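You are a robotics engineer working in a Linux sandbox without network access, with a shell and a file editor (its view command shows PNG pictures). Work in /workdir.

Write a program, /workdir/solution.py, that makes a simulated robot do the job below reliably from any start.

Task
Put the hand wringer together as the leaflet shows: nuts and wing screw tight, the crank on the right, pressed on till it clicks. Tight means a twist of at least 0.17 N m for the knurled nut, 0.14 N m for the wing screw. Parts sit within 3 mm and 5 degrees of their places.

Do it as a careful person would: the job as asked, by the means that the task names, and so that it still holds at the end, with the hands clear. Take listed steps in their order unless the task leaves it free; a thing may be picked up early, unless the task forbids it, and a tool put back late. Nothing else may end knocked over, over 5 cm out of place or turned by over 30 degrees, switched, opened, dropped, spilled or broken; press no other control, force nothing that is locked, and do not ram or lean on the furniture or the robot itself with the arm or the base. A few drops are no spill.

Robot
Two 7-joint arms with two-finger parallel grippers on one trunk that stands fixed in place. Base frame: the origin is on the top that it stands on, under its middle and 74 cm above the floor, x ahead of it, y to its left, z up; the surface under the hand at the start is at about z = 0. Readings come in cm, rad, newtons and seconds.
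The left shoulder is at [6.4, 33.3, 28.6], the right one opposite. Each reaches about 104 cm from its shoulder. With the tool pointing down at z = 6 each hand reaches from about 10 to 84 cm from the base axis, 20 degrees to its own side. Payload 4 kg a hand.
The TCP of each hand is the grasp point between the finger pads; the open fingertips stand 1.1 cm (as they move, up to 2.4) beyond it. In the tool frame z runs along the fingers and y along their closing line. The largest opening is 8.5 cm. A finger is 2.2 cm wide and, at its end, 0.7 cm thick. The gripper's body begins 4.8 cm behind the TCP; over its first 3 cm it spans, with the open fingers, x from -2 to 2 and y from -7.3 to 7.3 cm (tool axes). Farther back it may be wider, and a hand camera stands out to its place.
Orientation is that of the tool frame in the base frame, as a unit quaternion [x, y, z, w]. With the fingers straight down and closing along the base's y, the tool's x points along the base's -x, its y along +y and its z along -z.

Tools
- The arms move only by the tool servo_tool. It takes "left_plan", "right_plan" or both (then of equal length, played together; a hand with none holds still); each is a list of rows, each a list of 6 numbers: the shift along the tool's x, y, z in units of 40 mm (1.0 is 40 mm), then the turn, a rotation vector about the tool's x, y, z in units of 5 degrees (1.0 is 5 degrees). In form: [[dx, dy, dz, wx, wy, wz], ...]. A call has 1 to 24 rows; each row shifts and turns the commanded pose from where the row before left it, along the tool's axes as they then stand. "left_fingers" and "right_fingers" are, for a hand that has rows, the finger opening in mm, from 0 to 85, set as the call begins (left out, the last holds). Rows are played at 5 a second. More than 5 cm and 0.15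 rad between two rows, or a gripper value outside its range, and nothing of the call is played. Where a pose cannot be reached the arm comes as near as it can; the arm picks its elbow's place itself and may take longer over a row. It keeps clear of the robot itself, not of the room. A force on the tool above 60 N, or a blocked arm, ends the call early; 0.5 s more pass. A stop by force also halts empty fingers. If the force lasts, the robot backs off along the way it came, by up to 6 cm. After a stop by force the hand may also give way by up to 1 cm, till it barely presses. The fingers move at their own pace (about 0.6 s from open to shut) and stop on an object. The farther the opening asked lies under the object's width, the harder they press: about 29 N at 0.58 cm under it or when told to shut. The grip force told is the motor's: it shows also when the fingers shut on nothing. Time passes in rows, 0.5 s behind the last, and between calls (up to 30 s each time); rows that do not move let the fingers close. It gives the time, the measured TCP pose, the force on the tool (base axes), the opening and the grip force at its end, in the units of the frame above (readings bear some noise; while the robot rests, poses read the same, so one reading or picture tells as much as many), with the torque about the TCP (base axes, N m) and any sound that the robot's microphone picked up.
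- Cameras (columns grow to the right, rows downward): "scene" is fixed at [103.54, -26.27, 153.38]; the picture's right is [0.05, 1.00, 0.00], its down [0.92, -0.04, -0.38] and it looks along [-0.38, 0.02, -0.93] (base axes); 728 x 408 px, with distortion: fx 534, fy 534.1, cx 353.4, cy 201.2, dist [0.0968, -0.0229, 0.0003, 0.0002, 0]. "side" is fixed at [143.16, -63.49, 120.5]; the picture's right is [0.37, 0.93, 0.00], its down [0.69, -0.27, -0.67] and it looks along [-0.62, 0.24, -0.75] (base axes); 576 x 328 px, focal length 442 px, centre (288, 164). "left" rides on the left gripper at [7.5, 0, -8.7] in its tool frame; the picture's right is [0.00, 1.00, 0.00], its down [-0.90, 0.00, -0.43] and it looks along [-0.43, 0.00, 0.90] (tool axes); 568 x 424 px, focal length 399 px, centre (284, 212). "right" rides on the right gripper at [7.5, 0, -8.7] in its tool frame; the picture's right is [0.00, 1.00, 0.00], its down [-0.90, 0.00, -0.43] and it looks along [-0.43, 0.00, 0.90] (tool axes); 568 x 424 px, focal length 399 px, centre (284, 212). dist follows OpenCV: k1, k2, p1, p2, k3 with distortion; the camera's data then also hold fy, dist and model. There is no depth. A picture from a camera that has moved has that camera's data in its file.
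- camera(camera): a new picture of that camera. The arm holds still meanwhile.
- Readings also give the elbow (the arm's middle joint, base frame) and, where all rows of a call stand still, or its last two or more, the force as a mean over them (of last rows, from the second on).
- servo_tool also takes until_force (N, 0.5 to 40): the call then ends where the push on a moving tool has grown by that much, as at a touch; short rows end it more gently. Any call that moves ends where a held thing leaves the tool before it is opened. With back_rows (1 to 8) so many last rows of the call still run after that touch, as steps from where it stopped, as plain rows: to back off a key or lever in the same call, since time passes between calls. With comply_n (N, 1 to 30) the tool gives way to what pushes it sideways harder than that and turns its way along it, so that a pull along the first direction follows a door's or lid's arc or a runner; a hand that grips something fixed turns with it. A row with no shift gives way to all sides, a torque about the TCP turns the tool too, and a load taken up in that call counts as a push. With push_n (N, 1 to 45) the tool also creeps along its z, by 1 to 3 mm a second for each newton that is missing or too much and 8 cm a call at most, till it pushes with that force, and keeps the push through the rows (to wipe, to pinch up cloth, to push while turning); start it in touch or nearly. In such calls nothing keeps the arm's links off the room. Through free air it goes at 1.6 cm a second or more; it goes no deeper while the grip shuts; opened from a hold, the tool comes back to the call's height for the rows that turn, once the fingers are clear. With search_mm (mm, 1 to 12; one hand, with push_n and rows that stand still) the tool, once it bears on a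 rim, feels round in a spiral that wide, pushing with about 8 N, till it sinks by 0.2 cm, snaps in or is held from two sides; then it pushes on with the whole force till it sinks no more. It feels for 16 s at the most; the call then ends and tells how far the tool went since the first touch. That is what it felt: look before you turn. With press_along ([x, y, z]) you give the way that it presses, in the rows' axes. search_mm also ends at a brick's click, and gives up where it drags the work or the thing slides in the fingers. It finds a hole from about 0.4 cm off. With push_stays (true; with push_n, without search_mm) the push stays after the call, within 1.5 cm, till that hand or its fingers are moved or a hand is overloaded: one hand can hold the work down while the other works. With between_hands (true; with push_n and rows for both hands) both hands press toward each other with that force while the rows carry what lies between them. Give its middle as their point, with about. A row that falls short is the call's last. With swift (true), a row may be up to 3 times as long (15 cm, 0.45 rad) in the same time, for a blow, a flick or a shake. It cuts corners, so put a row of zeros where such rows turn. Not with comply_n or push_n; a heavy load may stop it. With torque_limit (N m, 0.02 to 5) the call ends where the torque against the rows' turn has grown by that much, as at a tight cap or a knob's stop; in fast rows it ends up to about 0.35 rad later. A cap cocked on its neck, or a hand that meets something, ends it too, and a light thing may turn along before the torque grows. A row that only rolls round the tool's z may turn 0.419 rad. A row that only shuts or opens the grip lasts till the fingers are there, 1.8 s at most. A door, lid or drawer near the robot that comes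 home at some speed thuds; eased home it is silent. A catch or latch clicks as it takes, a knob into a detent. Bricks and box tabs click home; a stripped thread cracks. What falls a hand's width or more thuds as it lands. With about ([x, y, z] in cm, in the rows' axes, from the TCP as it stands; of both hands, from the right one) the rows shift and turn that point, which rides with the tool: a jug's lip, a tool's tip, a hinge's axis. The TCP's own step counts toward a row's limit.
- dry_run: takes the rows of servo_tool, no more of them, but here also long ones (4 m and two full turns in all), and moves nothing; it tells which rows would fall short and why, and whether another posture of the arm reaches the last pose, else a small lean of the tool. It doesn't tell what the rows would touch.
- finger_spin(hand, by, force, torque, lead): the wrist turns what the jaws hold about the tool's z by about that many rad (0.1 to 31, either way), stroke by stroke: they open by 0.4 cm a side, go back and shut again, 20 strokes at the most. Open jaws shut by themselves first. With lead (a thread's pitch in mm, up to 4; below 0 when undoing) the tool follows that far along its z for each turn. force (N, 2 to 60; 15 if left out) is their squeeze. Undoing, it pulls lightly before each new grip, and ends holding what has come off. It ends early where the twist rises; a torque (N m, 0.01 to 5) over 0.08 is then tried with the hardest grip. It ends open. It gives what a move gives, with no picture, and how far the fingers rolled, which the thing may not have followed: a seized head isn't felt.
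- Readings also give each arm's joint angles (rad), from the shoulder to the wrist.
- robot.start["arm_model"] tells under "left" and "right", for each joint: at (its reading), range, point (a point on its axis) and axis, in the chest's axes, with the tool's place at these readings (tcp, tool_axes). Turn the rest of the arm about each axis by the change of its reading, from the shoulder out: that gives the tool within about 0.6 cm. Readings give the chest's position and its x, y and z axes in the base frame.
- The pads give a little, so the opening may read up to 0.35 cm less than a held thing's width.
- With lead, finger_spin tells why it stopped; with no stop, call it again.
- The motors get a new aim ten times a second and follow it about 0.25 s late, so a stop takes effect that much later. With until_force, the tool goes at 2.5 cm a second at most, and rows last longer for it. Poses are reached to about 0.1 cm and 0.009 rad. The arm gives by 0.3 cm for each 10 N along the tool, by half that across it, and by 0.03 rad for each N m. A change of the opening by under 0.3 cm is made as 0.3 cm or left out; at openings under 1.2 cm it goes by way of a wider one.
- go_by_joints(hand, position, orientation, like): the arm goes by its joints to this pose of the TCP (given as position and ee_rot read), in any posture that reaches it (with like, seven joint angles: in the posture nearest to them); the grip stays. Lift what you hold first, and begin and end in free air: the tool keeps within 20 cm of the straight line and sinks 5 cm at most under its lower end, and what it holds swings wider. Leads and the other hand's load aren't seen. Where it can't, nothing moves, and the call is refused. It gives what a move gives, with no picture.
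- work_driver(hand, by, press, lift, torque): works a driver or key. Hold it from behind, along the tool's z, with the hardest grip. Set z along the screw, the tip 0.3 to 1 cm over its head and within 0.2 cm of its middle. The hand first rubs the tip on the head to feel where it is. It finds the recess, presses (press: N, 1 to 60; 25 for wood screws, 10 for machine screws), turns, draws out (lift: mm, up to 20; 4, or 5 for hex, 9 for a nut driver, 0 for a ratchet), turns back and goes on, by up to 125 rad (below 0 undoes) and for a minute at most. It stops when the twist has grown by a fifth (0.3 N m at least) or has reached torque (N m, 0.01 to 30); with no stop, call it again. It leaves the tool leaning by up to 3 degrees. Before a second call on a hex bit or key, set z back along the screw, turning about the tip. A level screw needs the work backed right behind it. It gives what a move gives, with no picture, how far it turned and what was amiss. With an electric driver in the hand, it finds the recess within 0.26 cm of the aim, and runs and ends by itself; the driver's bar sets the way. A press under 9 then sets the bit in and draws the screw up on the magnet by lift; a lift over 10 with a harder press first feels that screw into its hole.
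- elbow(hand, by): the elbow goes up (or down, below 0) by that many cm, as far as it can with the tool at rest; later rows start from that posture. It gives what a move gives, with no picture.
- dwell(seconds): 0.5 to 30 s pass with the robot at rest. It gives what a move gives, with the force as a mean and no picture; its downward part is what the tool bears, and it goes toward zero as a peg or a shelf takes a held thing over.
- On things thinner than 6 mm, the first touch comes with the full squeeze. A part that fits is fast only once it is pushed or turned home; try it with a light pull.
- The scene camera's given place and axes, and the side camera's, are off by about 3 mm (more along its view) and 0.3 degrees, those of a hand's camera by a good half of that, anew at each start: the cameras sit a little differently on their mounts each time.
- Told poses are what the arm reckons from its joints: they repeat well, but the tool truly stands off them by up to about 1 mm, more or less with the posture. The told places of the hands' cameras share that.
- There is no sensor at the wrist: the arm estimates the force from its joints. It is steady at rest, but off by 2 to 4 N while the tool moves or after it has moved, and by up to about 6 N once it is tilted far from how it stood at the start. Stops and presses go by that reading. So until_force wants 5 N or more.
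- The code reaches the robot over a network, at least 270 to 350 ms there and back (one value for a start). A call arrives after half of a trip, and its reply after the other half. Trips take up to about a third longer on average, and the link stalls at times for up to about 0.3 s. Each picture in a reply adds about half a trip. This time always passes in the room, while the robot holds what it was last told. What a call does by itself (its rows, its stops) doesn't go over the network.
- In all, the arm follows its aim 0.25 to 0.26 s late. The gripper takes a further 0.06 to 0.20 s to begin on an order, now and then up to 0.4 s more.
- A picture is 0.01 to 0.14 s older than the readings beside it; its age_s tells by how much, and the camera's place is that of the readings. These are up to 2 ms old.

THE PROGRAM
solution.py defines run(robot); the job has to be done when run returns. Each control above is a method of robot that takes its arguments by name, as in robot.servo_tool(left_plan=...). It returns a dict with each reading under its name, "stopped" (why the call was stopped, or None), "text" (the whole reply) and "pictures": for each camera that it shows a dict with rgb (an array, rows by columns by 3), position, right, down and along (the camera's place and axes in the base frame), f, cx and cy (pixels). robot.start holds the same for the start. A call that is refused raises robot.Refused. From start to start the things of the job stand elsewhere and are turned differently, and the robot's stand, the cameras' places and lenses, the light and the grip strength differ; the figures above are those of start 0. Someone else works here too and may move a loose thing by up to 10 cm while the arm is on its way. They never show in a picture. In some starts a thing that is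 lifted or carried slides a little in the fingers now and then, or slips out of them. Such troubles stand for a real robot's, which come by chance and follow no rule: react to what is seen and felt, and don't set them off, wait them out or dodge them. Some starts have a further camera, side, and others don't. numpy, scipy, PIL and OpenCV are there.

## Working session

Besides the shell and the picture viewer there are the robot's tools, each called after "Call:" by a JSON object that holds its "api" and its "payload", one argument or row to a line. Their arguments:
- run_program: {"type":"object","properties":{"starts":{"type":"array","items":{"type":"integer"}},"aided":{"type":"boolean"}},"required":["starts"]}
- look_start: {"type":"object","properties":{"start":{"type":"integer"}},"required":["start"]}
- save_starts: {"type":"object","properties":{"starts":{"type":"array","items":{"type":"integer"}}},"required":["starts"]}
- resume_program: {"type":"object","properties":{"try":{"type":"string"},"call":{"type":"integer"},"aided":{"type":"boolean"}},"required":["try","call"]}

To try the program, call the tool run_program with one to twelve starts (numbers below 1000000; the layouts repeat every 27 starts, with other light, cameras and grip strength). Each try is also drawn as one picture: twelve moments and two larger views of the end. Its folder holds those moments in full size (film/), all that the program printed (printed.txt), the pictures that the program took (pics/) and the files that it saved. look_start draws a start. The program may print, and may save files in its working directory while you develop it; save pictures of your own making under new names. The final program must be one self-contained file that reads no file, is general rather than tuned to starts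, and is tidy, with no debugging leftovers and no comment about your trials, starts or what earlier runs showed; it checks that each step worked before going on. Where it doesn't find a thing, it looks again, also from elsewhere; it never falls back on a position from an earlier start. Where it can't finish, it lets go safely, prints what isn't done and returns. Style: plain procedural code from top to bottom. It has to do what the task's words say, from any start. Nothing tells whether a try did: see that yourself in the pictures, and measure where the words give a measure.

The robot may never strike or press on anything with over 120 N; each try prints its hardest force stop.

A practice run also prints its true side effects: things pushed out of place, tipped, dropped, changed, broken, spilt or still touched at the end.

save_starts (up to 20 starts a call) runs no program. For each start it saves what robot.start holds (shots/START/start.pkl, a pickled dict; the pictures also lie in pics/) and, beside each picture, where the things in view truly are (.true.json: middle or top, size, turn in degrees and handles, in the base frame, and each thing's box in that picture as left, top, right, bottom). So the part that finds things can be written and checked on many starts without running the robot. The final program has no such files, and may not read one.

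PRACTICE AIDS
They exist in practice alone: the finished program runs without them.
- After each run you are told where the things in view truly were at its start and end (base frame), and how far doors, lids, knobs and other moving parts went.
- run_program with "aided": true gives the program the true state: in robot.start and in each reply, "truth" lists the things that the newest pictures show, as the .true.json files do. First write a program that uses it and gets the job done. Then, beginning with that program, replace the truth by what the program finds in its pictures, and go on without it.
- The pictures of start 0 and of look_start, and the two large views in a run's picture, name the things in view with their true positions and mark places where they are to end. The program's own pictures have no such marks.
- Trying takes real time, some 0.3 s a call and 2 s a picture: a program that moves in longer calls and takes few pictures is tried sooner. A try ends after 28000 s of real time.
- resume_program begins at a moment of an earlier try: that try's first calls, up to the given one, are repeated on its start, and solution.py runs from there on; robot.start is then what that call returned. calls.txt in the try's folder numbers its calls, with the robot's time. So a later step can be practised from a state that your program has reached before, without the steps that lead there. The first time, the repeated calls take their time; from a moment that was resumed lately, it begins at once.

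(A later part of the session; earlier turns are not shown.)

```bash
cd /workdir && cat src/a_geometry.py src/b_parts.py
```

```text
"""Puts the hand wringer together as its leaflet shows.

Lengths are in cm and angles in degrees; a pose is a 4 x 4 matrix in the robot's base frame.
The wringer's own axes: x to its right (the crank's end), y to its back, z up from the table.
"""
import itertools
from functools import lru_cache
from types import SimpleNamespace as Record

import cv2
import numpy as np
from scipy.spatial import ConvexHull
from scipy.spatial.transform import Rotation


class Stuck(Exception):
    """A step that cannot be done."""


# ---------------------------------------------------------------- poses

def unit(vectors):
    vectors = np.asarray(vectors, float)
    return vectors / (np.linalg.norm(vectors, axis=-1, keepdims=True) + 1e-12)


def pose(position=(0, 0, 0), rotation=np.eye(3)):
    T = np.eye(4)
    T[:3, :3], T[:3, 3] = rotation, position
    return T


def shift(x=0, y=0, z=0):
    return pose((x, y, z))


def turn(x=0, y=0, z=0):
    return pose(rotation=cv2.Rodrigues(np.radians([x, y, z]))[0])


def twist(step):
    """The pose made of a shift and a rotation vector; steps_of undoes it."""
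    return shift(*step[:3]) @ turn(*step[3:])


def steps_of(T):
    return np.r_[T[:3, 3], Rotation.from_matrix(T[:3, :3]).as_rotvec(degrees=True)]


def inv(T):
    return pose(-T[:3, :3].T @ T[:3, 3], T[:3, :3].T)


def apply(T, points):
    return np.asarray(points, float) @ T[:3, :3].T + T[:3, 3]


def apart(A, B):
    """Distance and angle between two poses."""
    step = steps_of(inv(A) @ B)
    return np.linalg.norm(step[:3]), np.linalg.norm(step[3:])


def bearing_of(vector):
    return np.degrees(np.arctan2(vector[1], vector[0]))


def aligned(axis):
    """The shortest turn that brings z onto the axis."""
    normal = np.cross((0, 0, 1), unit(axis))
    return turn(*unit(normal + (1e-9, 0, 0)) * np.degrees(np.arccos(np.clip(unit(axis)[2], -1, 1))))


DOWN = turn(x=180)


# ---------------------------------------------------------------- shapes: unions of convex solids

def box(xs, ys, zs):
    return np.array(list(itertools.product(xs, ys, zs)), float)


def rod(profile, x=0, y=0, sides=24):
    """An upright round solid from its (radius, height) pairs."""
    angles = (np.arange(sides) + .5) * 2 * np.pi / sides
    return np.concatenate([np.c_[x + r * np.cos(angles), y + r * np.sin(angles), np.full(sides, z)]
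                           for r, z in profile])


def along_x(corners):
    return corners[:, [2, 0, 1]]


def mirrored(solids, axes='xy'):
    for axis in axes:
        solids = solids + [corners * np.where(np.arange(3) == 'xy'.index(axis), -1, 1) for corners in solids]
    return solids


def depth_in(planes, points):
    """How far the points lie outside a solid; below 0 inside."""
    return (points @ planes[:, :3].T + planes[:, 3]).max(1)


def shape(solids, holes=(), spacing=.25):
    """The solids' planes, and points along their outer edges. holes are (x, y, z, radius) in upper faces."""
    planes, edges = [], []
    for corners in solids:
        hull = ConvexHull(corners)
        planes.append(np.unique(hull.equations.round(5), axis=0))
        normals = hull.equations[:, :3]
        for face, neighbours in enumerate(hull.neighbors):
            for k, other in enumerate(neighbours):
                if other > face and normals[face] @ normals[other] < .9995:
                    a, b = corners[np.delete(hull.simplices[face], k)]
                    count = max(1, round(np.linalg.norm(b - a) / spacing))
                    edges += [(a + (b - a) * (i + .5) / count, unit(b - a), normals[face], normals[other])
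                              for i in range(count)]
    points, tangents, ones, others = np.array(edges).transpose(1, 0, 2)
    cosine = (ones * others).sum(1)
    outer = np.ones(len(points), bool)
    for one, other in ((ones, others), (others, ones)):
        onward = unit(one - cosine[:, None] * other)
        for probe in (points + .03 * onward - .004 * other, points + .03 * one):
            for solid in planes:
                outer &= depth_in(solid, probe) > 0
    edges = list(np.array(edges)[outer])
    for x, y, z, radius in holes:
        edges += [(spoke * radius + (x, y, z), np.cross(spoke, (0, 0, 1)), (0, 0, 1), (0, 0, 1))
                  for spoke in rod([(1, 0)], sides=12)]
    points, tangents, ones, others = np.array(edges).transpose(1, 0, 2)
    cosine = (ones * others).sum(1)
    corners = np.concatenate(solids)
    low, high = corners.min(0), corners.max(0)
    inner = np.random.default_rng(0).uniform(low, high, (12000, 3))
    inner = inner[np.min([depth_in(solid, inner) for solid in planes], 0) < -.05][:80]
    return Record(planes=planes, bounds=np.array([(s.min(0), s.max(0)) for s in solids]), corners=corners,
                  middle=(low + high) / 2, radius=np.linalg.norm(high - low) / 2, low=low, high=high,
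                  points=points, tangents=tangents, ones=ones, others=others, inner=inner,
                  sharp=(cosine < .8) | (cosine > .9999))


def gap(body, others, enough=2.):
    """The least distance between a (shape, pose) and several others, told up to enough."""
    least = enough
    for other in others:
        if np.linalg.norm(apply(body[1], body[0].middle) - apply(other[1], other[0].middle)) \
                > body[0].radius + other[0].radius + least:
            continue
        for (one, A), (two, B) in ((body, other), (other, body)):
            points = apply(inv(B) @ A, one.points)
            points = points[((points > two.low - least) & (points < two.high + least)).all(1)]
            if len(points):
                close = ((points.max(0) > two.bounds[:, 0] - least) & (points.min(0) < two.bounds[:, 1] + least))
                for k in np.flatnonzero(close.all(1)):
                    least = min(least, depth_in(two.planes[k], points).min())
    return least


def hidden(points, eye, bodies):
    """Which points the bodies hide from the eye."""
    covered = np.zeros(len(points), bool)
    for form, T in bodies:
        starts, end = apply(inv(T), points), apply(inv(T), eye)
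        lengths = np.linalg.norm(end - starts, axis=1)
        rays = (end - starts) / lengths[:, None]
        middles = form.bounds.mean(1) - end
        radii = np.linalg.norm(np.ptp(form.bounds, axis=1), axis=1) / 2
        near = (middles ** 2).sum(1) - (rays @ middles.T) ** 2 < radii ** 2
        for k in np.flatnonzero(near.any(0)):
            planes, some = form.planes[k], np.flatnonzero(near[:, k] & ~covered)
            slope = rays[some] @ planes[:, :3].T
            cut = -(starts[some] @ planes[:, :3].T + planes[:, 3] + .01) / np.where(slope == 0, 1e-9, slope)
            enters = np.where(slope < 0, cut, .08).max(1, initial=.08)
            covered[some] = enters < np.minimum(np.where(slope >= 0, cut, np.inf).min(1), lengths[some])
    return covered


# ---------------------------------------------------------------- the wringer and the robot, as shapes

POST_X, POST_TOP, STUD_Y, PIN_X, PIN_Y, PIN_TOP = 13., 20.47, 2.25, 7.5, 6.21, 11.52

FRAME = shape(
    [box((-15.95, 15.95), (-7.97, 7.97), (0, 4.25)), box((-15.15, 15.15), (-7.35, 7.35), (4.25, 5.4))]
    + mirrored([np.r_[box((12.03, 13.97), (1.32, 3.07), (5.4, 19.98)), box((12.03, 13.97), (1.58, 3.07), (POST_TOP,))],
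                np.r_[box((12.03, 13.97), (3.07, 4.18), (5.4,)), box((12.03, 13.97), (3.07, 3.08), (8.84,))],
                box((3.04, 4.96), (3.07, 3.42), (5.4, 6.)),
                rod([(.59, 5.4), (.59, 10.14)], PIN_X, PIN_Y),
                rod([(.29, 10.14), (.29, 11.37), (.17, PIN_TOP)], PIN_X, PIN_Y, 12),
                rod([(.72, 5.4), (.72, 5.98)], 13.5, 5.8, 6)])
    + mirrored([box((12.03, 13.97), (-1.32, 1.32), (5.4, 7.86)), box((11.18, 12.03), (-1.18, 1.18), (5.4, 6.))], 'x')
    + [rod([(.3, POST_TOP), (.3, 22.63), (.2, 22.73)], end * POST_X, end * STUD_Y, 12) for end in (1, -1)],
    spacing=.4)
LEAFLET = shape([apply(turn(x=60), box((-21, 21), (0, 30.2), (-.2, 0)))], spacing=1.)
PAN = shape([box((-11, 11), (-2.9, 2.9), (0, 1.6))])
BEARING = shape([box((-1.45, 1.45), (-1.24, 1.24), (0, 1.4))]
                + mirrored([np.r_[box((-1.45, 1.45), (.55, 1.24), (1.4,)), box((-1.45, 1.45), (.7, 1.24), (5.65,))]], 'y')
                + mirrored([box((1.07, 1.45), (1.24, 1.79), (0, 5.65))]), spacing=.2)
ROLLER_SOLIDS = [along_x(rod([(1.7, -11.36), (1.8, -11.26), (1.8, 11.26), (1.7, 11.36)], sides=32)),
                 along_x(rod([(.49, -14.75), (.49, 14.75)], sides=16))]
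STUB_SOLIDS = [along_x(rod([(.73, 14.68), (.73, 15.)], sides=16)), along_x(rod([(.49, 15.), (.49, 16.73)], sides=16))]
SHORT_ROLLER, LONG_ROLLER = shape(ROLLER_SOLIDS, spacing=.4), shape(ROLLER_SOLIDS + STUB_SOLIDS, spacing=.4)
BLOCK = shape([box((-1.45, 1.45), (-1.24, 1.24), (0, 1.78)), rod([(.35, 1.78), (.35, 2.88), (.25, 3.)], sides=16)]
              + mirrored([box((1.07, 1.45), (1.24, 1.79), (0, 1.78))]), spacing=.2)
SPRING = shape([rod([(.84, 0), (.84, 2.2)])], spacing=.2)
BAR = shape([box((-14.47, 14.47), (-1.14, 1.14), (0, .9)), box((-11.9, 11.9), (-1.61, 1.61), (0, .9)),
             rod([(.25, .9), (.25, 1.5)], sides=12)])
PAD = shape([rod([(1.17, 0), (1.17, 1.)])], spacing=.2)
TOP_BAR = shape([box((-9.55, 9.55), (-1.65, 1.65), (0, 1.15)), rod([(1.15, 1.15), (1.15, 2.)])]
                + mirrored([np.r_[box((9.55,), (-1.65, 1.65), (0, 1.15)), box((11.5, 14.52), (-3.09, 3.09), (0, 1.15))]], 'x'),
                [(0, 0, 2., .43), (POST_X, STUD_Y, 1.15, .34), (-POST_X, -STUD_Y, 1.15, .34)])
NUT = shape([rod([(.85, 0), (.85, .55)]), rod([(1.23, .55), (1.23, 1.6)])], [(0, 0, 1.6, .33)], spacing=.2)
WING_SCREW = shape([rod([(.86, 0), (.86, 2.3)]), box((-2.07, 2.07), (-.53, .53), (1.06, 2.25)),
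                    rod([(.4, -2.5), (.4, 0)], sides=12)], spacing=.2)
HOLDER = shape([box((-1.18, 1.18), (-1.18, 1.18), (0, 3.15))])
BOARD = shape([box((-10, 10), (-2.6, 2.6), (0, 1.1))], [(PIN_X, 0, 1.1, .34), (-PIN_X, 0, 1.1, .34)])
CRANK = shape([along_x(rod([(.98, 0), (.98, 2.61)])), box((2., 2.58), (0, 7.55), (-.6, .6)),
               along_x(rod([(.76, 2.58), (.98, 5.), (.96, 7.25), (.7, 7.5)], 6.81))], spacing=.2)
CRADLE = shape([box((-10, 10), (-2.4, 2.4), (0, 1.6))], spacing=1.)

HANDS = ('right', 'left')
OPEN, UPPER_ARM, FOREARM, WRIST = 8.5, 42.1, 31.4, 31.
CAMERA = pose((7.5, 0, -8.7), Rotation.from_matrix([[0, -.9026, -.4304], [1, 0, 0], [0, -.4304, .9026]]).as_matrix())
TRUNK = shape([rod([(4.6, 0), (4.6, 3), (3.4, 10)], sides=12), rod([(2.6, 10), (2.6, 90)], sides=12)], spacing=1.)
LIMB = shape([rod([(2.5, -4.6), (4.8, -2), (4.8, 14), (2.5, 16.6)], sides=10)], spacing=2.)


def tips_of(opening):
    """How far the fingertips stand beyond the TCP."""
    return np.sqrt(5.75 ** 2 - (opening / 2 - .57) ** 2) - 3.32


def finger(inner, outer, tip, half=1.1):
    angles = np.radians([0, 22.5, 45, 67.5, 90])
    outline = [(half, tip - 3.73)] + list(zip(half - .48 + .48 * np.cos(angles), tip - .48 + .48 * np.sin(angles)))
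    return np.concatenate([box((-x, x), (inner, outer), (z,)) for x, z in outline])


@lru_cache(None)
def hand_shape(millimetres):
    """The gripper at this opening, with its camera and the wrist, in the tool frame."""
    y, tip = millimetres / 20, tips_of(millimetres / 10)
    pivot = tip - 4.43

    def link(half, *joints):
        return np.concatenate([along_x(rod([(.6, -half), (.6, half)], *joint, sides=8)) for joint in joints])

    return shape(mirrored([finger(y, y + .68, tip),
                           np.r_[box((-.8, .8), (y + .6,), (tip - .4,)), box((-.8, .8), (y + .6, y + 1.35), (tip - 1.6, pivot))],
                           link(1.95, (y + .75, pivot), (1.27, -7.75)),
                           link(1.4, (y + .75, pivot), (y + 2.65, pivot - .4), (6.3, -6.2 - .62 * y), (3.1, -8.4))], 'y')
                 + [np.r_[box((-2, 2), (-2, 2), (-4.8,)), box((-2, 2), (-4.2, 4.2), (-7.8,))],
                    rod([(4.2, -7.8), (4.8, -14), (4.8, -36)], sides=12), box((-5.5, -3), (-2, 2), (-8.3, -12.2)),
                    box((3, 10), (-1.4, 1.4), (-9.4, -12)), box((8, 10), (-1.4, 1.4), (-8.2, -9.4)),
                    box((3.3, 8.2), (-4.7, 4.7), (-13.3, -17))], spacing=.5)


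def hand_at(opening, T):
    return hand_shape(round(min(opening, OPEN) * 10)), T


def kind(form, colour, rest=0., turns=2):
    """rest: the height of its origin as it lies ready; turns: how often it looks the same in a turn (0: always)."""
    return Record(form=form, colour=colour, rest=shift(z=rest), turns=turns)


KINDS = {
    'frame': kind(FRAME, 'green'), 'leaflet': kind(LEAFLET, 'print', .6, 1),
    'drip pan': kind(PAN, 'pale'), 'bearing block': kind(BEARING, 'black'),
    'long roller': kind(LONG_ROLLER, 'pale', 2.2, 1), 'short roller': kind(SHORT_ROLLER, 'pale', 2.2),
    'pressure block': kind(BLOCK, 'red'), 'spring': kind(SPRING, 'blue', turns=0),
    'pressure bar': kind(BAR, 'pale'), 'thrust pad': kind(PAD, 'orange', turns=0), 'top bar': kind(TOP_BAR, 'green'),
    'knurled nut': kind(NUT, 'brass', turns=0), 'wing screw': kind(WING_SCREW, 'black', 3.15),
    'feed board': kind(BOARD, 'wood'), 'crank': kind(CRANK, 'green', .98, 1),
}
```

```bash
cd /workdir && cat src/c_seeing.py
```

```text
# ---------------------------------------------------------------- finding shapes in pictures

# hue from and to (degrees), least and most saturation, least and most brightness (the table's is 1)
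COLOURS = {'green': (95, 175, .2, 1, .1, 2), 'red': (345, 374, .4, 1, .15, 2), 'blue': (195, 240, .2, 1, .1, 2),
           'orange': (14, 37, .5, 1, .25, 2), 'brass': (30, 62, .42, 1, .15, 2), 'wood': (22, 56, .17, .75, .4, 2),
           'black': (0, 360, 0, 1, 0, .5), 'pale': (0, 360, 0, .22, .45, 9)}


def view_of(shot, bodies):
    """A picture without its distortion, its camera, and the bodies of the robot that stand in it."""
    rgb, focal, centre = shot['rgb'], shot['f'], np.array([shot['cx'], shot['cy']]) - .5
    if 'dist' in shot:
        lens = np.array([[focal, 0, centre[0]], [0, shot.get('fy', focal), centre[1]], [0, 0, 1]])
        grid = cv2.initUndistortRectifyMap(lens, np.array(shot['dist']), None, np.c_[lens[:, 0], (0, focal, 0), lens[:, 2]],
                                           rgb.shape[1::-1], cv2.CV_32FC1)
        rgb = cv2.remap(rgb, *grid, cv2.INTER_CUBIC, borderMode=cv2.BORDER_REPLICATE)
    image = cv2.GaussianBlur(rgb.astype(np.float32), (0, 0), .7)
    pixels = image[::3, ::3].reshape(-1, 3)
    grey = pixels[(np.ptp(pixels, axis=1) < .25 * pixels.max(1)) & (pixels.max(1) > 70)]
    white = np.median(grey, 0) if len(grey) > 200 else np.full(3, 180.)
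    change = np.hypot(*[np.linalg.norm(np.gradient(image, axis=axis), axis=2) for axis in (0, 1)])
    axes = Rotation.from_matrix(np.array([shot['right'], shot['down'], shot['along']]).T).as_matrix()
    hsv = cv2.cvtColor(image / np.float32(white), cv2.COLOR_RGB2HSV)
    grain = max(2., 2 * np.median(change[image.min(2) < 245]))
    corners = cv2.cornerMinEigenVal(hsv[..., 2], 3) > .0003
    window = (int(8 * focal / max(shot['position'][2], 20)),) * 2
    printed = cv2.blur(np.float32(corners & (hsv[..., 1] < .3) & (hsv[..., 2] > .6)), window) > .17
    return Record(image=image, hsv=hsv, grain=grain, printed=printed, focal=focal, centre=centre,
                  size=np.array(rgb.shape[1::-1]), T=pose(shot['position'], axes), bodies=bodies)


def project(view, points):
    seen = apply(inv(view.T), points)
    return seen[:, :2] / np.maximum(seen[:, 2:], .1) * view.focal + view.centre


def on_level(view, pixels, z):
    rays = np.c_[(pixels - view.centre) / view.focal, np.ones(len(pixels))] @ view.T[:3, :3].T
    return view.T[:3, 3] + rays * (z - view.T[2, 3]) / np.minimum(rays[:, 2:], -.05)


def in_sight(view, points, others=()):
    pixels = project(view, points)
    seen = ((pixels > 4) & (pixels < view.size - 5)).all(1)
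    seen[seen] = ~hidden(points[seen], view.T[:3, 3], view.bodies + list(others))
    return seen


def coloured(view, colour, pixels):
    columns, rows = np.round(pixels).astype(int).T
    if colour == 'print':
        return view.printed[rows, columns]
    first, last, *limits = COLOURS[colour]
    hue, saturation, value = view.hsv[rows, columns].T
    return (((hue - first) % 360 <= last - first) & (saturation >= limits[0]) & (saturation <= limits[1])
            & (value >= limits[2]) & (value <= limits[3]))


def facing(form, eye):
    """The edge points that make an outline or a sharp edge toward the eye."""
    one, other = ((eye - form.points) * form.ones).sum(1), ((eye - form.points) * form.others).sum(1)
    return np.flatnonzero((one * other < 0) | (form.sharp & (one > 0) & (other > 0)))


def outline(view, form, T, others):
    some = facing(form, apply(inv(T), view.T[:3, 3]))
    return some[in_sight(view, apply(T, form.points[some]), [(form, T)] + list(others))]


def nearest_edges(view, form, T, some, reach):
    """For each edge point: the way across its edge in the picture, how far off an edge shows, and how clearly."""
    pixels = project(view, apply(T, form.points[some]))
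    along = unit(project(view, apply(T, form.points[some] + .01 * form.tangents[some])) - pixels)
    across = np.c_[along[:, 1], -along[:, 0]]
    steps = np.arange(-np.ceil(reach) - 1, np.ceil(reach) + 1.1, .5)
    lines = [cv2.remap(view.image, np.float32((pixels + side * along)[:, None] + steps[:, None] * across[:, None]),
                       None, cv2.INTER_LINEAR, borderMode=cv2.BORDER_REPLICATE) for side in (-1.5, 0, 1.5)]
    change = np.linalg.norm(sum(lines)[:, 2:] - sum(lines)[:, :-2], axis=2) / 3
    askew = np.linalg.norm(lines[2] - lines[0], axis=2)[:, 2:-2] / 3
    before, peak, after, steps = change[:, :-2], change[:, 1:-1], change[:, 2:], steps[2:-2]
    clear = np.where((peak > before) & (peak >= after) & (peak > view.grain) & (askew < .6 * peak), peak, 0)
    best = np.arange(len(some)), (clear / (clear + 12) * np.exp(-.5 * (steps / reach) ** 2)).argmax(1)
    offsets = steps[best[1]] + .25 * (before - after)[best] / np.minimum((before + after - 2 * peak)[best], -1e-6)
    return across, np.where(clear[best] > 0, offsets, 0), clear[best] / (clear[best] + 8)


def pixels_per_cm(view, form, T):
    return view.focal / np.linalg.norm(apply(T, form.middle) - view.T[:3, 3])


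def fit(form, T, views, slack, others=(), reach=.5, pivot=None):
    """Moves a shape onto its edges in the views. slack: how far it may be off along and about the pivot's axes."""
    pivot = T if pivot is None else pivot
    stiffness, step = np.diag(1 / np.maximum(slack, 1e-3) ** 2), np.zeros(6)

    def placed(change):
        return pivot @ twist(change) @ inv(pivot) @ T

    for stage, share in enumerate((1, .7, .45, .25, .12, 0)):
        if stage % 3 == 0:
            outlines = [(view, outline(view, form, placed(step), others)) for view in views]
        rows = []
        for view, some in outlines:
            if len(some) > 3:
                span = max(1.5, share * reach * pixels_per_cm(view, form, T))
                across, offsets, weights = nearest_edges(view, form, placed(step), some, span)
                at = np.array([(project(view, apply(placed(step + nudge), form.points[some])) * across).sum(1)
                               for nudge in np.r_[np.zeros((1, 6)), np.eye(6) * .01]])
                rows.append(np.c_[(at[1:] - at[0]).T / .01, offsets, weights, np.full(len(some), span)])
        if not rows:
            break
        slopes, (offsets, weights, spans) = np.concatenate(rows)[:, :6], np.concatenate(rows)[:, 6:].T
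        change = np.zeros(6)
        for width in (1, .5, .3):
            trusted = slopes.T * (weights ** 2 / (1 + ((offsets - slopes @ change) / (width * spans)) ** 2))
            change = np.linalg.solve(trusted @ slopes + stiffness, trusted @ offsets - stiffness @ step)
        step = step + change
    return placed(step)


def support(form, T, views, others=(), colour=None):
    """How well the views bear a shape out, from 0 to 1, and how much of its outline they have in sight."""
    found, tinted, in_view = [], [], 0.
    for view in views:
        some = outline(view, form, T, others)
        if len(some) > 3:
            span = 1 + .03 * pixels_per_cm(view, form, T)
            _, offsets, weights = nearest_edges(view, form, T, some, span)
            found += list((weights > 0) & (np.abs(offsets) < span))
            in_view = max(in_view, len(some) / len(facing(form, apply(inv(T), view.T[:3, 3]))))
            if colour:
                points = apply(T, form.inner)
                tinted += list(coloured(view, colour, project(view, points[in_sight(view, points, others)])))
    if not found:
        return 0., 0.
    return np.mean(found) * (min(1., np.mean(tinted) / .75) if len(tinted) > 5 else 1.), in_view


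def edge_pixels(view):
    """The edges of a picture: pixels, and the way they run."""
    slopes = [np.int16(cv2.Sobel(view.image, cv2.CV_32F, *order)) for order in ((1, 0), (0, 1))]
    rows, columns = np.nonzero(cv2.Canny(*slopes, 5 * view.grain, 8 * view.grain, L2gradient=True))
    dx, dy = (slope[rows, columns].astype(float) for slope in slopes)
    channel = np.arange(len(rows)), (dx ** 2 + dy ** 2).argmax(1)
    return np.c_[columns, rows].astype(float), unit(np.c_[-dy[channel], dx[channel]])


def candidates(sort, rest, views, centre, span, others, count):
    """The likeliest poses of a shape that rests so, within span of the centre, by its level edges and its colour."""
    form = sort.form
    cell = float(np.clip(form.radius / 20, .16, .35))
    some = facing(form, apply(inv(rest), (0, 0, 1000)))
    some = some[~hidden(form.points[some], apply(inv(rest), (0, 0, 1000)), [(form, np.eye(4))])]
    tangents = form.tangents[some] @ rest[:3, :3].T
    level = np.random.default_rng(0).permutation(np.flatnonzero(np.abs(tangents[:, 2]) < .3))[:90]
    edges, ways = apply(rest, form.points[some][level]), bearing_of(tangents[level].T)
    inner = apply(rest, form.inner[:0 if sort.colour == 'pale' else 24])
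    points, layer = np.r_[edges, inner], max(1.5, form.radius / 6)
    heights = np.r_[np.round(edges[:, 2] * 2) / 2, np.round(inner[:, 2] / layer) * layer]
    border = int(np.linalg.norm(points[:, :2], axis=1).max() / cell) + 2
    inside = 2 * int(span / cell) + 1
    size, corner = inside + 2 * border, np.array(centre[:2]) - (inside // 2 + border) * cell
    grid = corner + cell * np.indices((size, size)).reshape(2, -1).T
    coarse = corner + 4 * cell * (np.indices((size // 4 + 1,) * 2).reshape(2, -1).T + .5)
    maps = {}
    for z in set(heights):
        hits, looks = np.zeros((13, size, size), np.uint8), np.zeros((size, size), np.uint8)
        for view in views:
            seen = in_sight(view, np.c_[coarse, np.full(len(coarse), z)], others).reshape(size // 4 + 1, -1)
            seen = seen.repeat(4, 0).repeat(4, 1)[:size, :size]
            looks += seen
            if z in heights[:len(edges)]:
                if not hasattr(view, 'edges'):
                    view.edges = edge_pixels(view)
                spots = on_level(view, view.edges[0], z)
                runs = bearing_of((on_level(view, view.edges[0] + view.edges[1], z) - spots).T) / 15
                i, j = np.round((spots[:, :2] - corner) / cell).astype(int).T
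                keep = (i >= 0) & (j >= 0) & (i < size) & (j < size)
                marks = np.zeros((12, size, size), np.uint8)
                for side in (-.5, .5):
                    marks[np.round(runs[keep] + side).astype(int) % 12, i[keep], j[keep]] = 1
                hits[:12] += np.array([cv2.dilate(mark, np.ones((3, 3))) for mark in marks]) * seen
            if z in heights[len(edges):]:
                pixels = project(view, np.c_[grid[seen.ravel()], np.full(seen.sum(), z)])
                hits[12][seen] += coloured(view, sort.colour, np.clip(pixels, 0, view.size - 1))
        maps[z] = np.uint8((hits + np.float32(.1)) / (looks + np.float32(.3)) * 40)
    turns = sort.turns if rest[2, 2] > .99 else 1
    yaws = np.arange(0, 360 / turns, np.degrees(1.5 / (border - 2))) if turns else [0.]
    best, best_yaw = np.zeros((inside, inside), np.uint16), np.zeros((inside, inside))
    for yaw in yaws:
        score = np.zeros((inside, inside), np.uint16)
        cues = np.r_[np.round((ways + yaw) / 15).astype(int) % 12, np.full(len(inner), 12)]
        cells = np.round(apply(turn(z=yaw), points)[:, :2] / cell).astype(int) + border
        for (i, j), z, cue in zip(cells, heights, cues):
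            score += maps[z][cue, i:i + inside, j:j + inside] * np.uint8(3 if cue == 12 else 1)
        best_yaw[score > best] = yaw
        best = np.maximum(best, score)
    poses = []
    for _ in range(count):
        i, j = np.unravel_index(best.argmax(), best.shape)
        poses.append(shift(*(corner + cell * (np.array([i, j]) + border))) @ turn(z=best_yaw[i, j]) @ rest)
        clear = int(min(1.5, form.radius) / cell)
        best[max(0, i - clear):i + clear + 1, max(0, j - clear):j + clear + 1] = 0
    return poses


ON_TABLE = (1, 1, .05, .2, .2, 15)


def settled(sort, T, views, others, reach=.5, slack=ON_TABLE):
    """A resting shape fitted to the views: its support, how much of it is in sight, and its pose."""
    T = fit(sort.form, T, views, slack, others, reach, pose(apply(T, sort.form.middle)))
    return *support(sort.form, T, views, others, sort.colour), T
```

```bash
cd /workdir && cat src/d_moving.py src/e_knowing.py
```

```text
# ---------------------------------------------------------------- the robot

# What the program knows: the last reply, the poses and openings asked of the hands, what they hold, and the things.
W = Record(robot=None, reply=None, shoulder={}, aim={}, opening={}, mount={}, held={}, things=[], frame=None)


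def other_hand(hand):
    return HANDS[1 - HANDS.index(hand)]


def tool(hand):
    return pose(W.reply[hand + '_position'], Rotation.from_quat(W.reply[hand + '_ee_rot']).as_matrix())


def width(hand):
    return W.reply[hand + '_width']


def call(control, **arguments):
    W.reply = {**W.reply, **getattr(W.robot, control)(**arguments)}
    return W.reply


def arm_bodies(hand):
    joints = [W.shoulder[hand] * (1, 1, 0), W.shoulder[hand], np.array(W.reply[hand + '_elbow']),
              apply(tool(hand), (0, 0, -WRIST))]
    return [(LIMB, pose(start + unit(end - start) * along) @ aligned(end - start))
            for start, end in zip(joints, joints[1:]) for along in np.linspace(0, np.linalg.norm(end - start) - 12, 3)]


def robot_bodies():
    return [(TRUNK, np.eye(4))] + [body for hand in HANDS for body in arm_bodies(hand) + [hand_at(width(hand), tool(hand))]]


def body_of(thing):
    return thing.sort.form, thing.T


def bodies(*but):
    """The things whose places are known."""
    return [body_of(thing) for thing in W.things if thing.T is not None and not any(thing is one for one in but)]


def obstacles(hand, *but):
    far = other_hand(hand)
    return (bodies(W.held[hand], *but) + [(TRUNK, np.eye(4)), hand_at(width(far), tool(far))]
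            + arm_bodies(far) + arm_bodies(hand)[:3])


def picture(camera):
    shot = call('camera', camera=camera)['pictures'][camera]
    view = view_of(shot, robot_bodies())
    view.camera = camera
    if camera in HANDS:
        view.tool = view.T @ inv(CAMERA)
        view.T = view.tool @ W.mount[camera]
    return view


def reaches(hand, T):
    """Whether the arm takes this tool pose at ease, with its elbow up."""
    line = apply(T, (0, 0, -WRIST)) - W.shoulder[hand]
    length, line = np.linalg.norm(line), unit(line)
    if not 25.5 < length < 72.7:
        return False
    cosine = (FOREARM ** 2 + length ** 2 - UPPER_ARM ** 2) / (2 * FOREARM * length)
    up = unit((0, 0, 1) - line * line[2])
    forearm = line * cosine - up * np.sqrt(1 - cosine ** 2)
    bend = forearm @ T[:3, 2]
    downward = unit(T[:3, 2] - forearm * bend) @ unit(forearm * forearm[2] - (0, 0, 1))
    return -.41 < bend < .96 and downward > -.3 and unit(forearm - T[:3, 2] * bend) @ T[:3, 0] > -.87


def to_polar(hand, T):
    """A tool pose as azimuth about the arm's base, radius, height, lean (two angles) and roll."""
    offset = T[:2, 3] - W.shoulder[hand][:2]
    local = turn(z=-bearing_of(offset)) @ T
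    lean = aligned(-local[:3, 2])
    return np.r_[bearing_of(offset), np.linalg.norm(offset), T[2, 3], steps_of(lean)[3:5],
                 bearing_of((inv(lean) @ local)[:3, 0])]


def from_polar(hand, place):
    azimuth, radius, height, lean_x, lean_y, roll = place
    return (shift(*W.shoulder[hand][:2]) @ turn(z=azimuth) @ shift(radius, 0, height) @ turn(lean_x, lean_y)
            @ turn(z=roll) @ DOWN)


def straight(start, end, step=3.5):
    """The poses of a straight move, a row apart."""
    change = steps_of(inv(start) @ end)
    count = int(max(np.linalg.norm(change[:3]) / step, np.linalg.norm(change[3:]) / min(8, 5 * step)) + .999) or 1
    return [start @ twist(change * (i + 1) / count) for i in range(count)]


def swung(hand, start, end):
    """The poses of a move round the arm's own base, between two polar places."""
    change = np.abs(end - start)
    length = np.linalg.norm([np.radians(change[0]) * max(start[1], end[1]), change[1], change[2]])
    count = int(max(length / 4.4, (abs(end[0] - start[0] + end[5] - start[5]) + change[3] + change[4]
                                   + change[0] * np.radians(np.abs(np.r_[start[3:5], end[3:5]]).max())) / 8)) + 1
    return [from_polar(hand, start + (end - start) * (i + 1) / count) for i in range(count)]


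def rows_of(start, path):
    return [(steps_of(inv(A) @ B) / (4, 4, 4, 5, 5, 5)).tolist() for A, B in zip([start] + path, path)]


def can_follow(hand, path):
    some = [path[i] for i in sorted(set(np.linspace(len(path) - 1, 0, 24).round().astype(int)))]
    try:
        return 'fall short' not in W.robot.dry_run(**{hand + '_plan': rows_of(W.aim[hand], some)})['text']
    except W.robot.Refused:
        return False


def play(hand, path, opening=None, **options):
    """Moves the tool through the poses. True if it got to the last."""
    if opening is not None:
        W.opening[hand] = options[hand + '_fingers'] = opening
        options[hand + '_fingers'] = float(np.clip(opening * 10, 0, 85))
    for first in range(0, len(path), 24):
        part = path[first:first + 24]
        reply = call('servo_tool', **{hand + '_plan': rows_of(W.aim[hand], part)}, **options)
        distance, angle = apart(tool(hand), part[-1])
        arrived = not reply['stopped'] and distance < .6 and angle < 2.5
        W.aim[hand] = part[-1] if arrived else tool(hand)
        if W.held[hand]:
            W.held[hand].T = tool(hand) @ W.held[hand].grip
        if not arrived:
            return False
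    return True


def move(hand, T, step=3.5, **options):
    return play(hand, straight(W.aim[hand], T, step), **options)


def clearance(hand, T, opening, others, load=None, enough=1.):
    """The room that the hand, and the (shape, grip) that it carries, have at this pose."""
    moving = [hand_at(opening, T)] + ([(load[0], T @ load[1])] if load else [])
    return min(min(gap(body, others, enough), apply(body[1], body[0].corners)[:, 2].min()) for body in moving)


def route(hand, goal, opening):
    """A free way for the hand from where it is to the goal, as low as will do; or None."""
    held = W.held[hand]
    load, others = held and (held.sort.form, held.grip), obstacles(hand)
    start, end = to_polar(hand, W.aim[hand]), to_polar(hand, goal)
    needs = [clearance(hand, T, opening, others, load, 1.5) - .1 for T in (W.aim[hand], goal)]

    def raised(place, height, inward):
        for pull in np.arange(inward, 30, 1.5):
            for radius in (place[1] - pull, place[1] + pull):
                higher = np.r_[place[0], radius, max(height, place[2]), place[3:]]
                if reaches(hand, from_polar(hand, higher)):
                    return higher
        return place

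    def free(T):
        need = min([1.4] + [room + .1 * apart(T, one)[0] for room, one in zip(needs, (W.aim[hand], goal))])
        return clearance(hand, T, opening, others, load, need) >= need

    for height, inward in ((0, 0), (12, 0), (20, 0), (28, 0), (34, 0), (40, 0), (34, 8), (40, 8)):
        places = [start, raised(start, height, inward), raised(end, height, inward), end] if height else [start, end]
        path = [T for a, b in zip(places, places[1:]) if np.abs(a - b).max() > 1e-3 for T in swung(hand, a, b)] or [goal]
        halves = [A @ twist(steps_of(inv(A) @ B) / 2) for A, B in zip([W.aim[hand]] + path, path)]
        if all(free(T) for T in path[1::3] + path[::3] + path[2::3] + halves):
            yield path


def travel(hand, goal, opening=None, beyond=()):
    """Takes the hand to the goal through free air, if it can also go on from there to the poses beyond."""
    wide = max(width(hand), opening or 0)
    for path in itertools.islice(route(hand, goal, wide), 3):
        if can_follow(hand, path + list(beyond)):
            if not play(hand, path, opening):
                move(hand, shift(z=2) @ W.aim[hand])
                return False
            return True
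    return False


PARKED = {'right': (-40, 29, 42, 0, 0, 0), 'left': (-15, 36, 38, 0, 0, 0)}


def unfold(hand):
    """Parks an arm in its plain posture, from high in the air."""
    goal, model = from_polar(hand, PARKED[hand]), W.model[hand]
    like = [np.radians(PARKED[hand][0]) * np.sign(model['axis'][0][2]), 0, 0, 1.5, 0, 1.6, 0]
    call('go_by_joints', hand=hand, position=goal[:3, 3].tolist(), like=like,
         orientation=Rotation.from_matrix(goal[:3, :3]).as_quat().tolist())
    W.aim[hand] = goal if apart(goal, tool(hand))[0] < .3 else tool(hand)


def park(hand):
    goal = from_polar(hand, PARKED[hand])
    if apart(W.aim[hand], goal)[0] > 1 and not travel(hand, goal):
        raise Stuck(f'the {hand} arm finds no way back')


def look(hand, points, distance, but=(), leans=(0, 20, 40), avoid=()):
    """Brings the hand's camera to where it sees the points best, and takes a picture; None if it gets nowhere."""
    middle, others, options = (points.min(0) + points.max(0)) / 2, obstacles(hand), []
    here = to_polar(hand, W.aim[hand])
    for lean in leans:
        for way, roll in itertools.product(range(0, 360, 45 if lean else 360), range(0, 360, 30)):
            T = pose(middle) @ turn(z=way) @ turn(y=lean) @ turn(z=roll - way) @ DOWN
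            T = T @ pose(-apply(CAMERA, distance * unit((0, -.17, 1))))
            if reaches(hand, T) and all(apart(T, one)[0] > 6 for one in avoid):
                options.append((lean / 200 + abs(to_polar(hand, T)[5] - here[5]) / 1500, T))
    ranked, screens = [], bodies(*but) + [(TRUNK, np.eye(4))] + arm_bodies('left') [:3] + arm_bodies('right')[:3]
    for cost, T in sorted(options, key=lambda option: option[0]):
        if len(ranked) > 2 and cost > sorted(option[0] for option in ranked)[2]:
            break
        if clearance(hand, T, OPEN, others, enough=2) >= 2:
            lens = Record(T=T @ CAMERA, bodies=[hand_at(OPEN, T)], **W.lens)
            ranked.append((cost + 1 - in_sight(lens, points, screens).mean(), T))
    for cost, T in sorted(ranked, key=lambda option: option[0])[:5]:
        if travel(hand, T, OPEN):
            return picture(hand)
    return None


# ---------------------------------------------------------------- finding the things

def add_thing(name, T, sort=None):
    W.things.append(Record(name=name, sort=sort or KINDS[name], T=T, done=False, grip=None))
    return W.things[-1]


def calibrate(hand, shot):
    """Finds how the camera sits on its mount, from the open fingers' pads in its picture."""
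    view, y = view_of(shot, []), width(hand) / 2
    pads = shape(mirrored([finger(y, y + .155, 1.09, 1.09), finger(y + .155, y + .665, 1.09)], 'y'), spacing=.12)
    x, inner = pads.points[:, 0], np.abs(pads.points[:, 1]) < y + .01
    keep = np.where(inner, (pads.points[:, 2] > -2.4) & (x < .8), x > .95)
    pads = Record(**{**vars(pads), **{name: getattr(pads, name)[keep] for name in ('points', 'tangents', 'ones', 'others', 'sharp')}})
    view.T = CAMERA
    T = np.eye(4)
    for reach in (.45, .25):
        T = fit(pads, T, [view], (.17, .17, .25, .1, .1, .1), reach=reach, pivot=CAMERA)
    W.mount[hand] = inv(T) @ CAMERA
    W.lens = dict(focal=view.focal, centre=view.centre, size=view.size)


def begin(robot):
    W.robot, W.reply, W.model = robot, robot.start, robot.start['arm_model']
    W.things, W.frame = [], None
    for hand in HANDS:
        W.shoulder[hand] = np.array([*W.model[hand]['point'][0][:2], 0]) + W.reply['chest position']
        W.aim[hand], W.opening[hand], W.held[hand] = tool(hand), OPEN, None
        calibrate(hand, robot.start['pictures'][hand])


def patch(x, y, half_x, half_y):
    """Points on the table round a place given in the wringer's axes."""
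    return apply(W.frame.T, box(np.linspace(x - half_x, x + half_x, 7), np.linspace(y - half_y, y + half_y, 5), (1.,)))
```

```bash
cd /workdir && cat dev/build.sh dev/hook.py dev/x_survey.py dev/dv.py dev/t4.py dev/truth.py
```

```text
#!/bin/bash
cd /workdir
cat src/[a-z]_*.py > dev/w.py
if [ "$1" = final ]; then cp dev/w.py solution.py; else cat dev/w.py dev/hook.py ${1:+dev/$1.py} > solution.py; fi


# ======== dev hook
import sys, os, time, pickle
sys.path.insert(0, '/workdir/dev')
import dv as _dv
_me = sys.modules.get(__name__) or Record(**globals())
_log = open('log.txt', 'w', buffering=1)
_n = [0]
_t0 = time.time()
def log(*a):
    print(*a, file=_log)
def _loc(T):
    return _dv.fmt(inv(W.frame.T) @ T) if W.frame is not None and W.frame.T is not None else _dv.fmt(T)
class _Spy:
    def __init__(s, robot): s._r = robot
    def __getattr__(s, k):
        f = getattr(s._r, k)
        if k in ('start', 'Refused'): return f
        def g(**a):
            _n[0] += 1
            short = {x: (len(y) if x.endswith('_plan') else y) for x, y in a.items() if x not in ('position', 'orientation', 'like')}
            try: r = f(**a)
            except s._r.Refused as e:
                log(f'#{_n[0]} {k} {short} REFUSED {e}'); raise
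            extra = ' | '.join(l for l in r['text'].split('\n') if not l.startswith(('clock', 'left_', 'right_', 'chest')) and 'joints allow' not in l)
            h = a.get('hand') or ('left' if 'left_plan' in a else 'right' if 'right_plan' in a else None)
            if k == 'dry_run':
                if 'fall short' in r['text']: log(f'#{_n[0]} dry {extra[:330]}')
            elif h:
                T = pose(r[h + '_position'], Rotation.from_quat(r[h + '_ee_rot']).as_matrix())
                log(f"#{_n[0]} {r['clock']} {k} {short} {_loc(T)} F{r[h + '_ft_force']} w{r[h + '_width']} g{r[h + '_finger_force']} {extra}")
            else: log(f'#{_n[0]} {k} {short} [{time.time() - _t0:.0f}s] {extra if k != "camera" else ""}')
            return r
        return g
_begin = begin
def begin(robot):
    _begin(_Spy(robot))
_picture = picture
def picture(camera):
    v = _picture(camera); v.n = _n[0]
    shot = W.reply['pictures'][camera]
    pickle.dump(dict(reply={k: x for k, x in W.reply.items() if k != 'pictures'}, shot={k: x for k, x in shot.items() if k != 'rgb'}, state=_state(), camera=camera), open(f'v{v.n:03d}.pkl', 'wb'))
    return v
def _state():
    return dict(n=_n[0], shoulder=W.shoulder, aim=W.aim, opening=W.opening, mount=W.mount, model=W.model, lens=W.lens,
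                extra={k: x for k, x in vars(W).items() if k not in ('robot', 'reply', 'shoulder', 'aim', 'opening', 'mount', 'model', 'lens', 'things', 'held', 'frame')},
                things=[{k: x for k, x in vars(t).items() if k != 'sort'} for t in W.things],
                held={h: next((i for i, t in enumerate(W.things) if t is W.held[h]), None) for h in HANDS})
def _restore(robot, path):
    s = pickle.load(open(path, 'rb')); s = s.get('state', s)
    W.robot, W.reply = _Spy(robot), robot.start; _n[0] = s['n']
    for k in ('shoulder', 'aim', 'opening', 'mount', 'model', 'lens'): setattr(W, k, s[k])
    for k, x in s['extra'].items(): setattr(W, k, x)
    W.things = [Record(sort=KINDS[t['name']], **t) for t in s['things']]
    W.held = {h: None if i is None else W.things[i] for h, i in s['held'].items()}
    W.frame = next(t for t in W.things if t.name == 'frame')
def run(robot):
    begin(robot)
    views = [view_of(shot, robot_bodies()) for shot in robot.start['pictures'].values()]
    for hand in ('left', 'right'): unfold(hand)
    views.append(picture('scene'))
    k = KINDS['frame']
    T = max((settled(k, T, views[-1:], [], 1.2) for T in candidates(k, k.rest, views[-1:], (45, -25), 60, [], 4)), key=lambda r: r[0])[2]
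    if T[1, 0] < 0: T = T @ turn(z=180)
    W.frame = add_thing('frame', T)
    k = KINDS['leaflet']
    r = max((settled(k, T, views, bodies(), 3) for T in candidates(k, k.rest, views, T[:2, 3], 55, bodies(), 10)), key=lambda r: r[0])
    log('leaflet', r[:2], _loc(r[2]))
    add_thing('leaflet', r[2])
    for hand in HANDS:
        for x, y in ((0, 0), (0, 15), (-30, 6), (-30, -17), (0, -19), (30, -19), (32, 0), (32, 15), (18, 12)):
            points = patch(x, y, 16 if x != 18 else 8, 10 if x != 18 else 6)
            points = points[apply(inv(r[2]), points)[:, 1] < -1]
            if hand == min(HANDS, key=lambda h: abs(np.linalg.norm((points.mean(0) - W.shoulder[h])[:2]) - 45)):
                v = look(hand, points, 42 if hand == 'right' else 36, but=[W.frame] if (x, y) == (0, 0) else []); log(x, y, v is not None, W.reply[hand + '_joint angles'])
        park(hand)
import sys; sys.path.insert(0,'/workdir/dev')
import numpy as np, cv2, pickle, glob, time, os
from montage import montage
np.set_printoptions(precision=2,suppress=True,linewidth=190)
def overlay(w,view,items,scale=2,others=(),labels=None):
    im=cv2.resize(np.clip(view.image[:,:,::-1],0,255).astype(np.uint8),None,fx=scale,fy=scale,interpolation=cv2.INTER_CUBIC)
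    for k,(sh,T) in enumerate(items):
        idx=w.outline(view,sh,T,[o for o in list(items)+list(others) if o[1] is not T])
        uv=w.project(view,w.apply(T,sh.points[idx]))
        for u in uv:
            cv2.circle(im,tuple(((u+.5)*scale*8-4).astype(int)),7,(255,0,255),-1,cv2.LINE_AA,3)
        if labels and len(uv): cv2.putText(im,labels[k],tuple((uv.mean(0)*scale).astype(int)),0,.45,(255,0,0),1)
    return im
def fmt(T):
    from scipy.spatial.transform import Rotation as R
    return f"{T[:3,3]} {R.from_matrix(T[:3,:3]).as_euler('xyz',degrees=True)}"
import json
def loadshot(path):
    d=json.load(open(path.replace('.png','.json')))
    d={k:(np.array(v,float) if isinstance(v,list) else v) for k,v in d.items()}
    d['rgb']=cv2.imread(path)[:,:,::-1].copy()
    return d
def loadview(w,run,n):
    """view n of a run; sets the program's state to that moment"""
    run=glob.glob(f'/workdir/runs/{run:03d}_*')[0] if isinstance(run,int) else run
    p=pickle.load(open(f'{run}/v{n:03d}.pkl','rb'));s=p['state'];W=w.W
    for k in ('shoulder','aim','opening','mount','model','lens'): setattr(W,k,s[k])
    for k,x in s['extra'].items(): setattr(W,k,x)
    W.things=[w.Record(sort=w.KINDS[t['name']],**t) for t in s['things']]
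    W.held={h:None if i is None else W.things[i] for h,i in s['held'].items()}
    W.frame=next((t for t in W.things if t.name=='frame'),None)
    W.reply=p['reply'];shot=dict(p['shot'])
    cands=[f for f in sorted(glob.glob(f"{run}/pics/*_{p['camera']}.json")) if np.allclose(json.load(open(f))['position'],shot['position'],atol=1e-6)]
    order=[m for m in views_of(run) if m<=n and (lambda q:q['camera']==p['camera'] and np.allclose(q['shot']['position'],shot['position'],atol=1e-6))(pickle.load(open(f'{run}/v{m:03d}.pkl','rb')))] if len(cands)>1 else [n]
    cands=[c for c in cands if '/000_' not in c] or cands
    shot['rgb']=cv2.imread(cands[min(len(order),len(cands))-1].replace('.json','.png'))[:,:,::-1].copy()
    old=W.robot;W.robot=w.Record(camera=lambda camera:dict(pictures={camera:shot}))
    v=w.picture(p['camera']);W.robot=old;v.n=n
    return v
def views_of(run):
    run=glob.glob(f'/workdir/runs/{run:03d}_*')[0] if isinstance(run,int) else run
    return sorted(int(os.path.basename(f)[1:-4]) for f in glob.glob(f'{run}/v[0-9]*.pkl'))
from dv import *
import w,truth
from w import *
NAME={'spring':'coil spring'}
def tr(s,name):
    return [(np.array(t['centre']),t['yaw']) for t in truth.things(s) if t['name']==NAME.get(name,name) and 'centre' in t]
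for run in sys.argv[1:]:
    s=int(run.split('start')[1]);run='/workdir/runs/'+run
    views=[loadview(w,run,n) for n in views_of(run)];hv=views[1:]
    F=W.frame
    for r in (1.2,.4): sc,iv,F.T=settled(F.sort,F.T,[v for v in hv if v.camera=='right'],[],r)
    print('==',s,'frame',round(sc,2),fmt(F.T),[round(v.grain,1) for v in views])
    L=W.things[1];k=L.sort
    sc,iv,L.T=max((settled(k,T,views,bodies(L),2) for T in candidates(k,k.rest,views,L.T[:2,3],25,bodies(L),8)),key=lambda r:r[0]);print('leaflet',round(sc,2),fmt(inv(F.T)@L.T))
    for name,n in (('top bar',1),('feed board',2),('short roller',2),('drip pan',1),('pressure bar',1),('crank',1),('pressure block',2),('spring',2),('thrust pad',1),('knurled nut',2),('bearing block',2),('wing screw',1)):
        k=KINDS[name];t=time.time()
        c=candidates(k,k.rest,hv,F.T[:2,3],55,bodies(),n+5);t1=time.time()-t
        r=sorted([(*settled(k,T,hv,bodies(),.5),i) for i,T in enumerate(c)],key=lambda r:-r[0])
        out=[]
        for sc,iv,T,i in r[:n+2]:
            m=apply(T,k.form.middle);tt=tr(s,name)+(tr(s,'long roller') if 'roller' in name else [])
            d=min([(np.linalg.norm((m-p)[:2]),(bearing_of(T[:,0])-y+90)%180-90) for p,y in tt] or [(-1,0)])
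            out.append(f"{sc:.2f}/{iv:.1f} #{i} "+(f"[{d[0]:.2f} {d[1]:.0f}]" if 0<=d[0]<1.5 else f"({m[0]:.1f},{m[1]:.1f})"))
        got=0
        for sc,iv,T,i in r:
            if got<n and gap((k.form,T),bodies())>-.3: add_thing(name,T);got+=1
        print(f'{name:15}',' | '.join(out),f'{t1:.1f} {time.time()-t:.1f}s')
    montage([overlay(w,v,bodies(W.frame),1) for v in hv],3,f'/workdir/v/s{s}.png')
import json,glob,numpy as np,pickle
def things(s):
    out=[]
    for f in sorted(glob.glob(f'/workdir/shots/{s}/pics/*.true.json')):
        for t in json.load(open(f))['things']:
            if not any(o['name']==t['name'] and np.allclose(o.get('centre',o.get('top')),t.get('centre',t.get('top')),atol=.2) for o in out): out.append(t)
    return out
```

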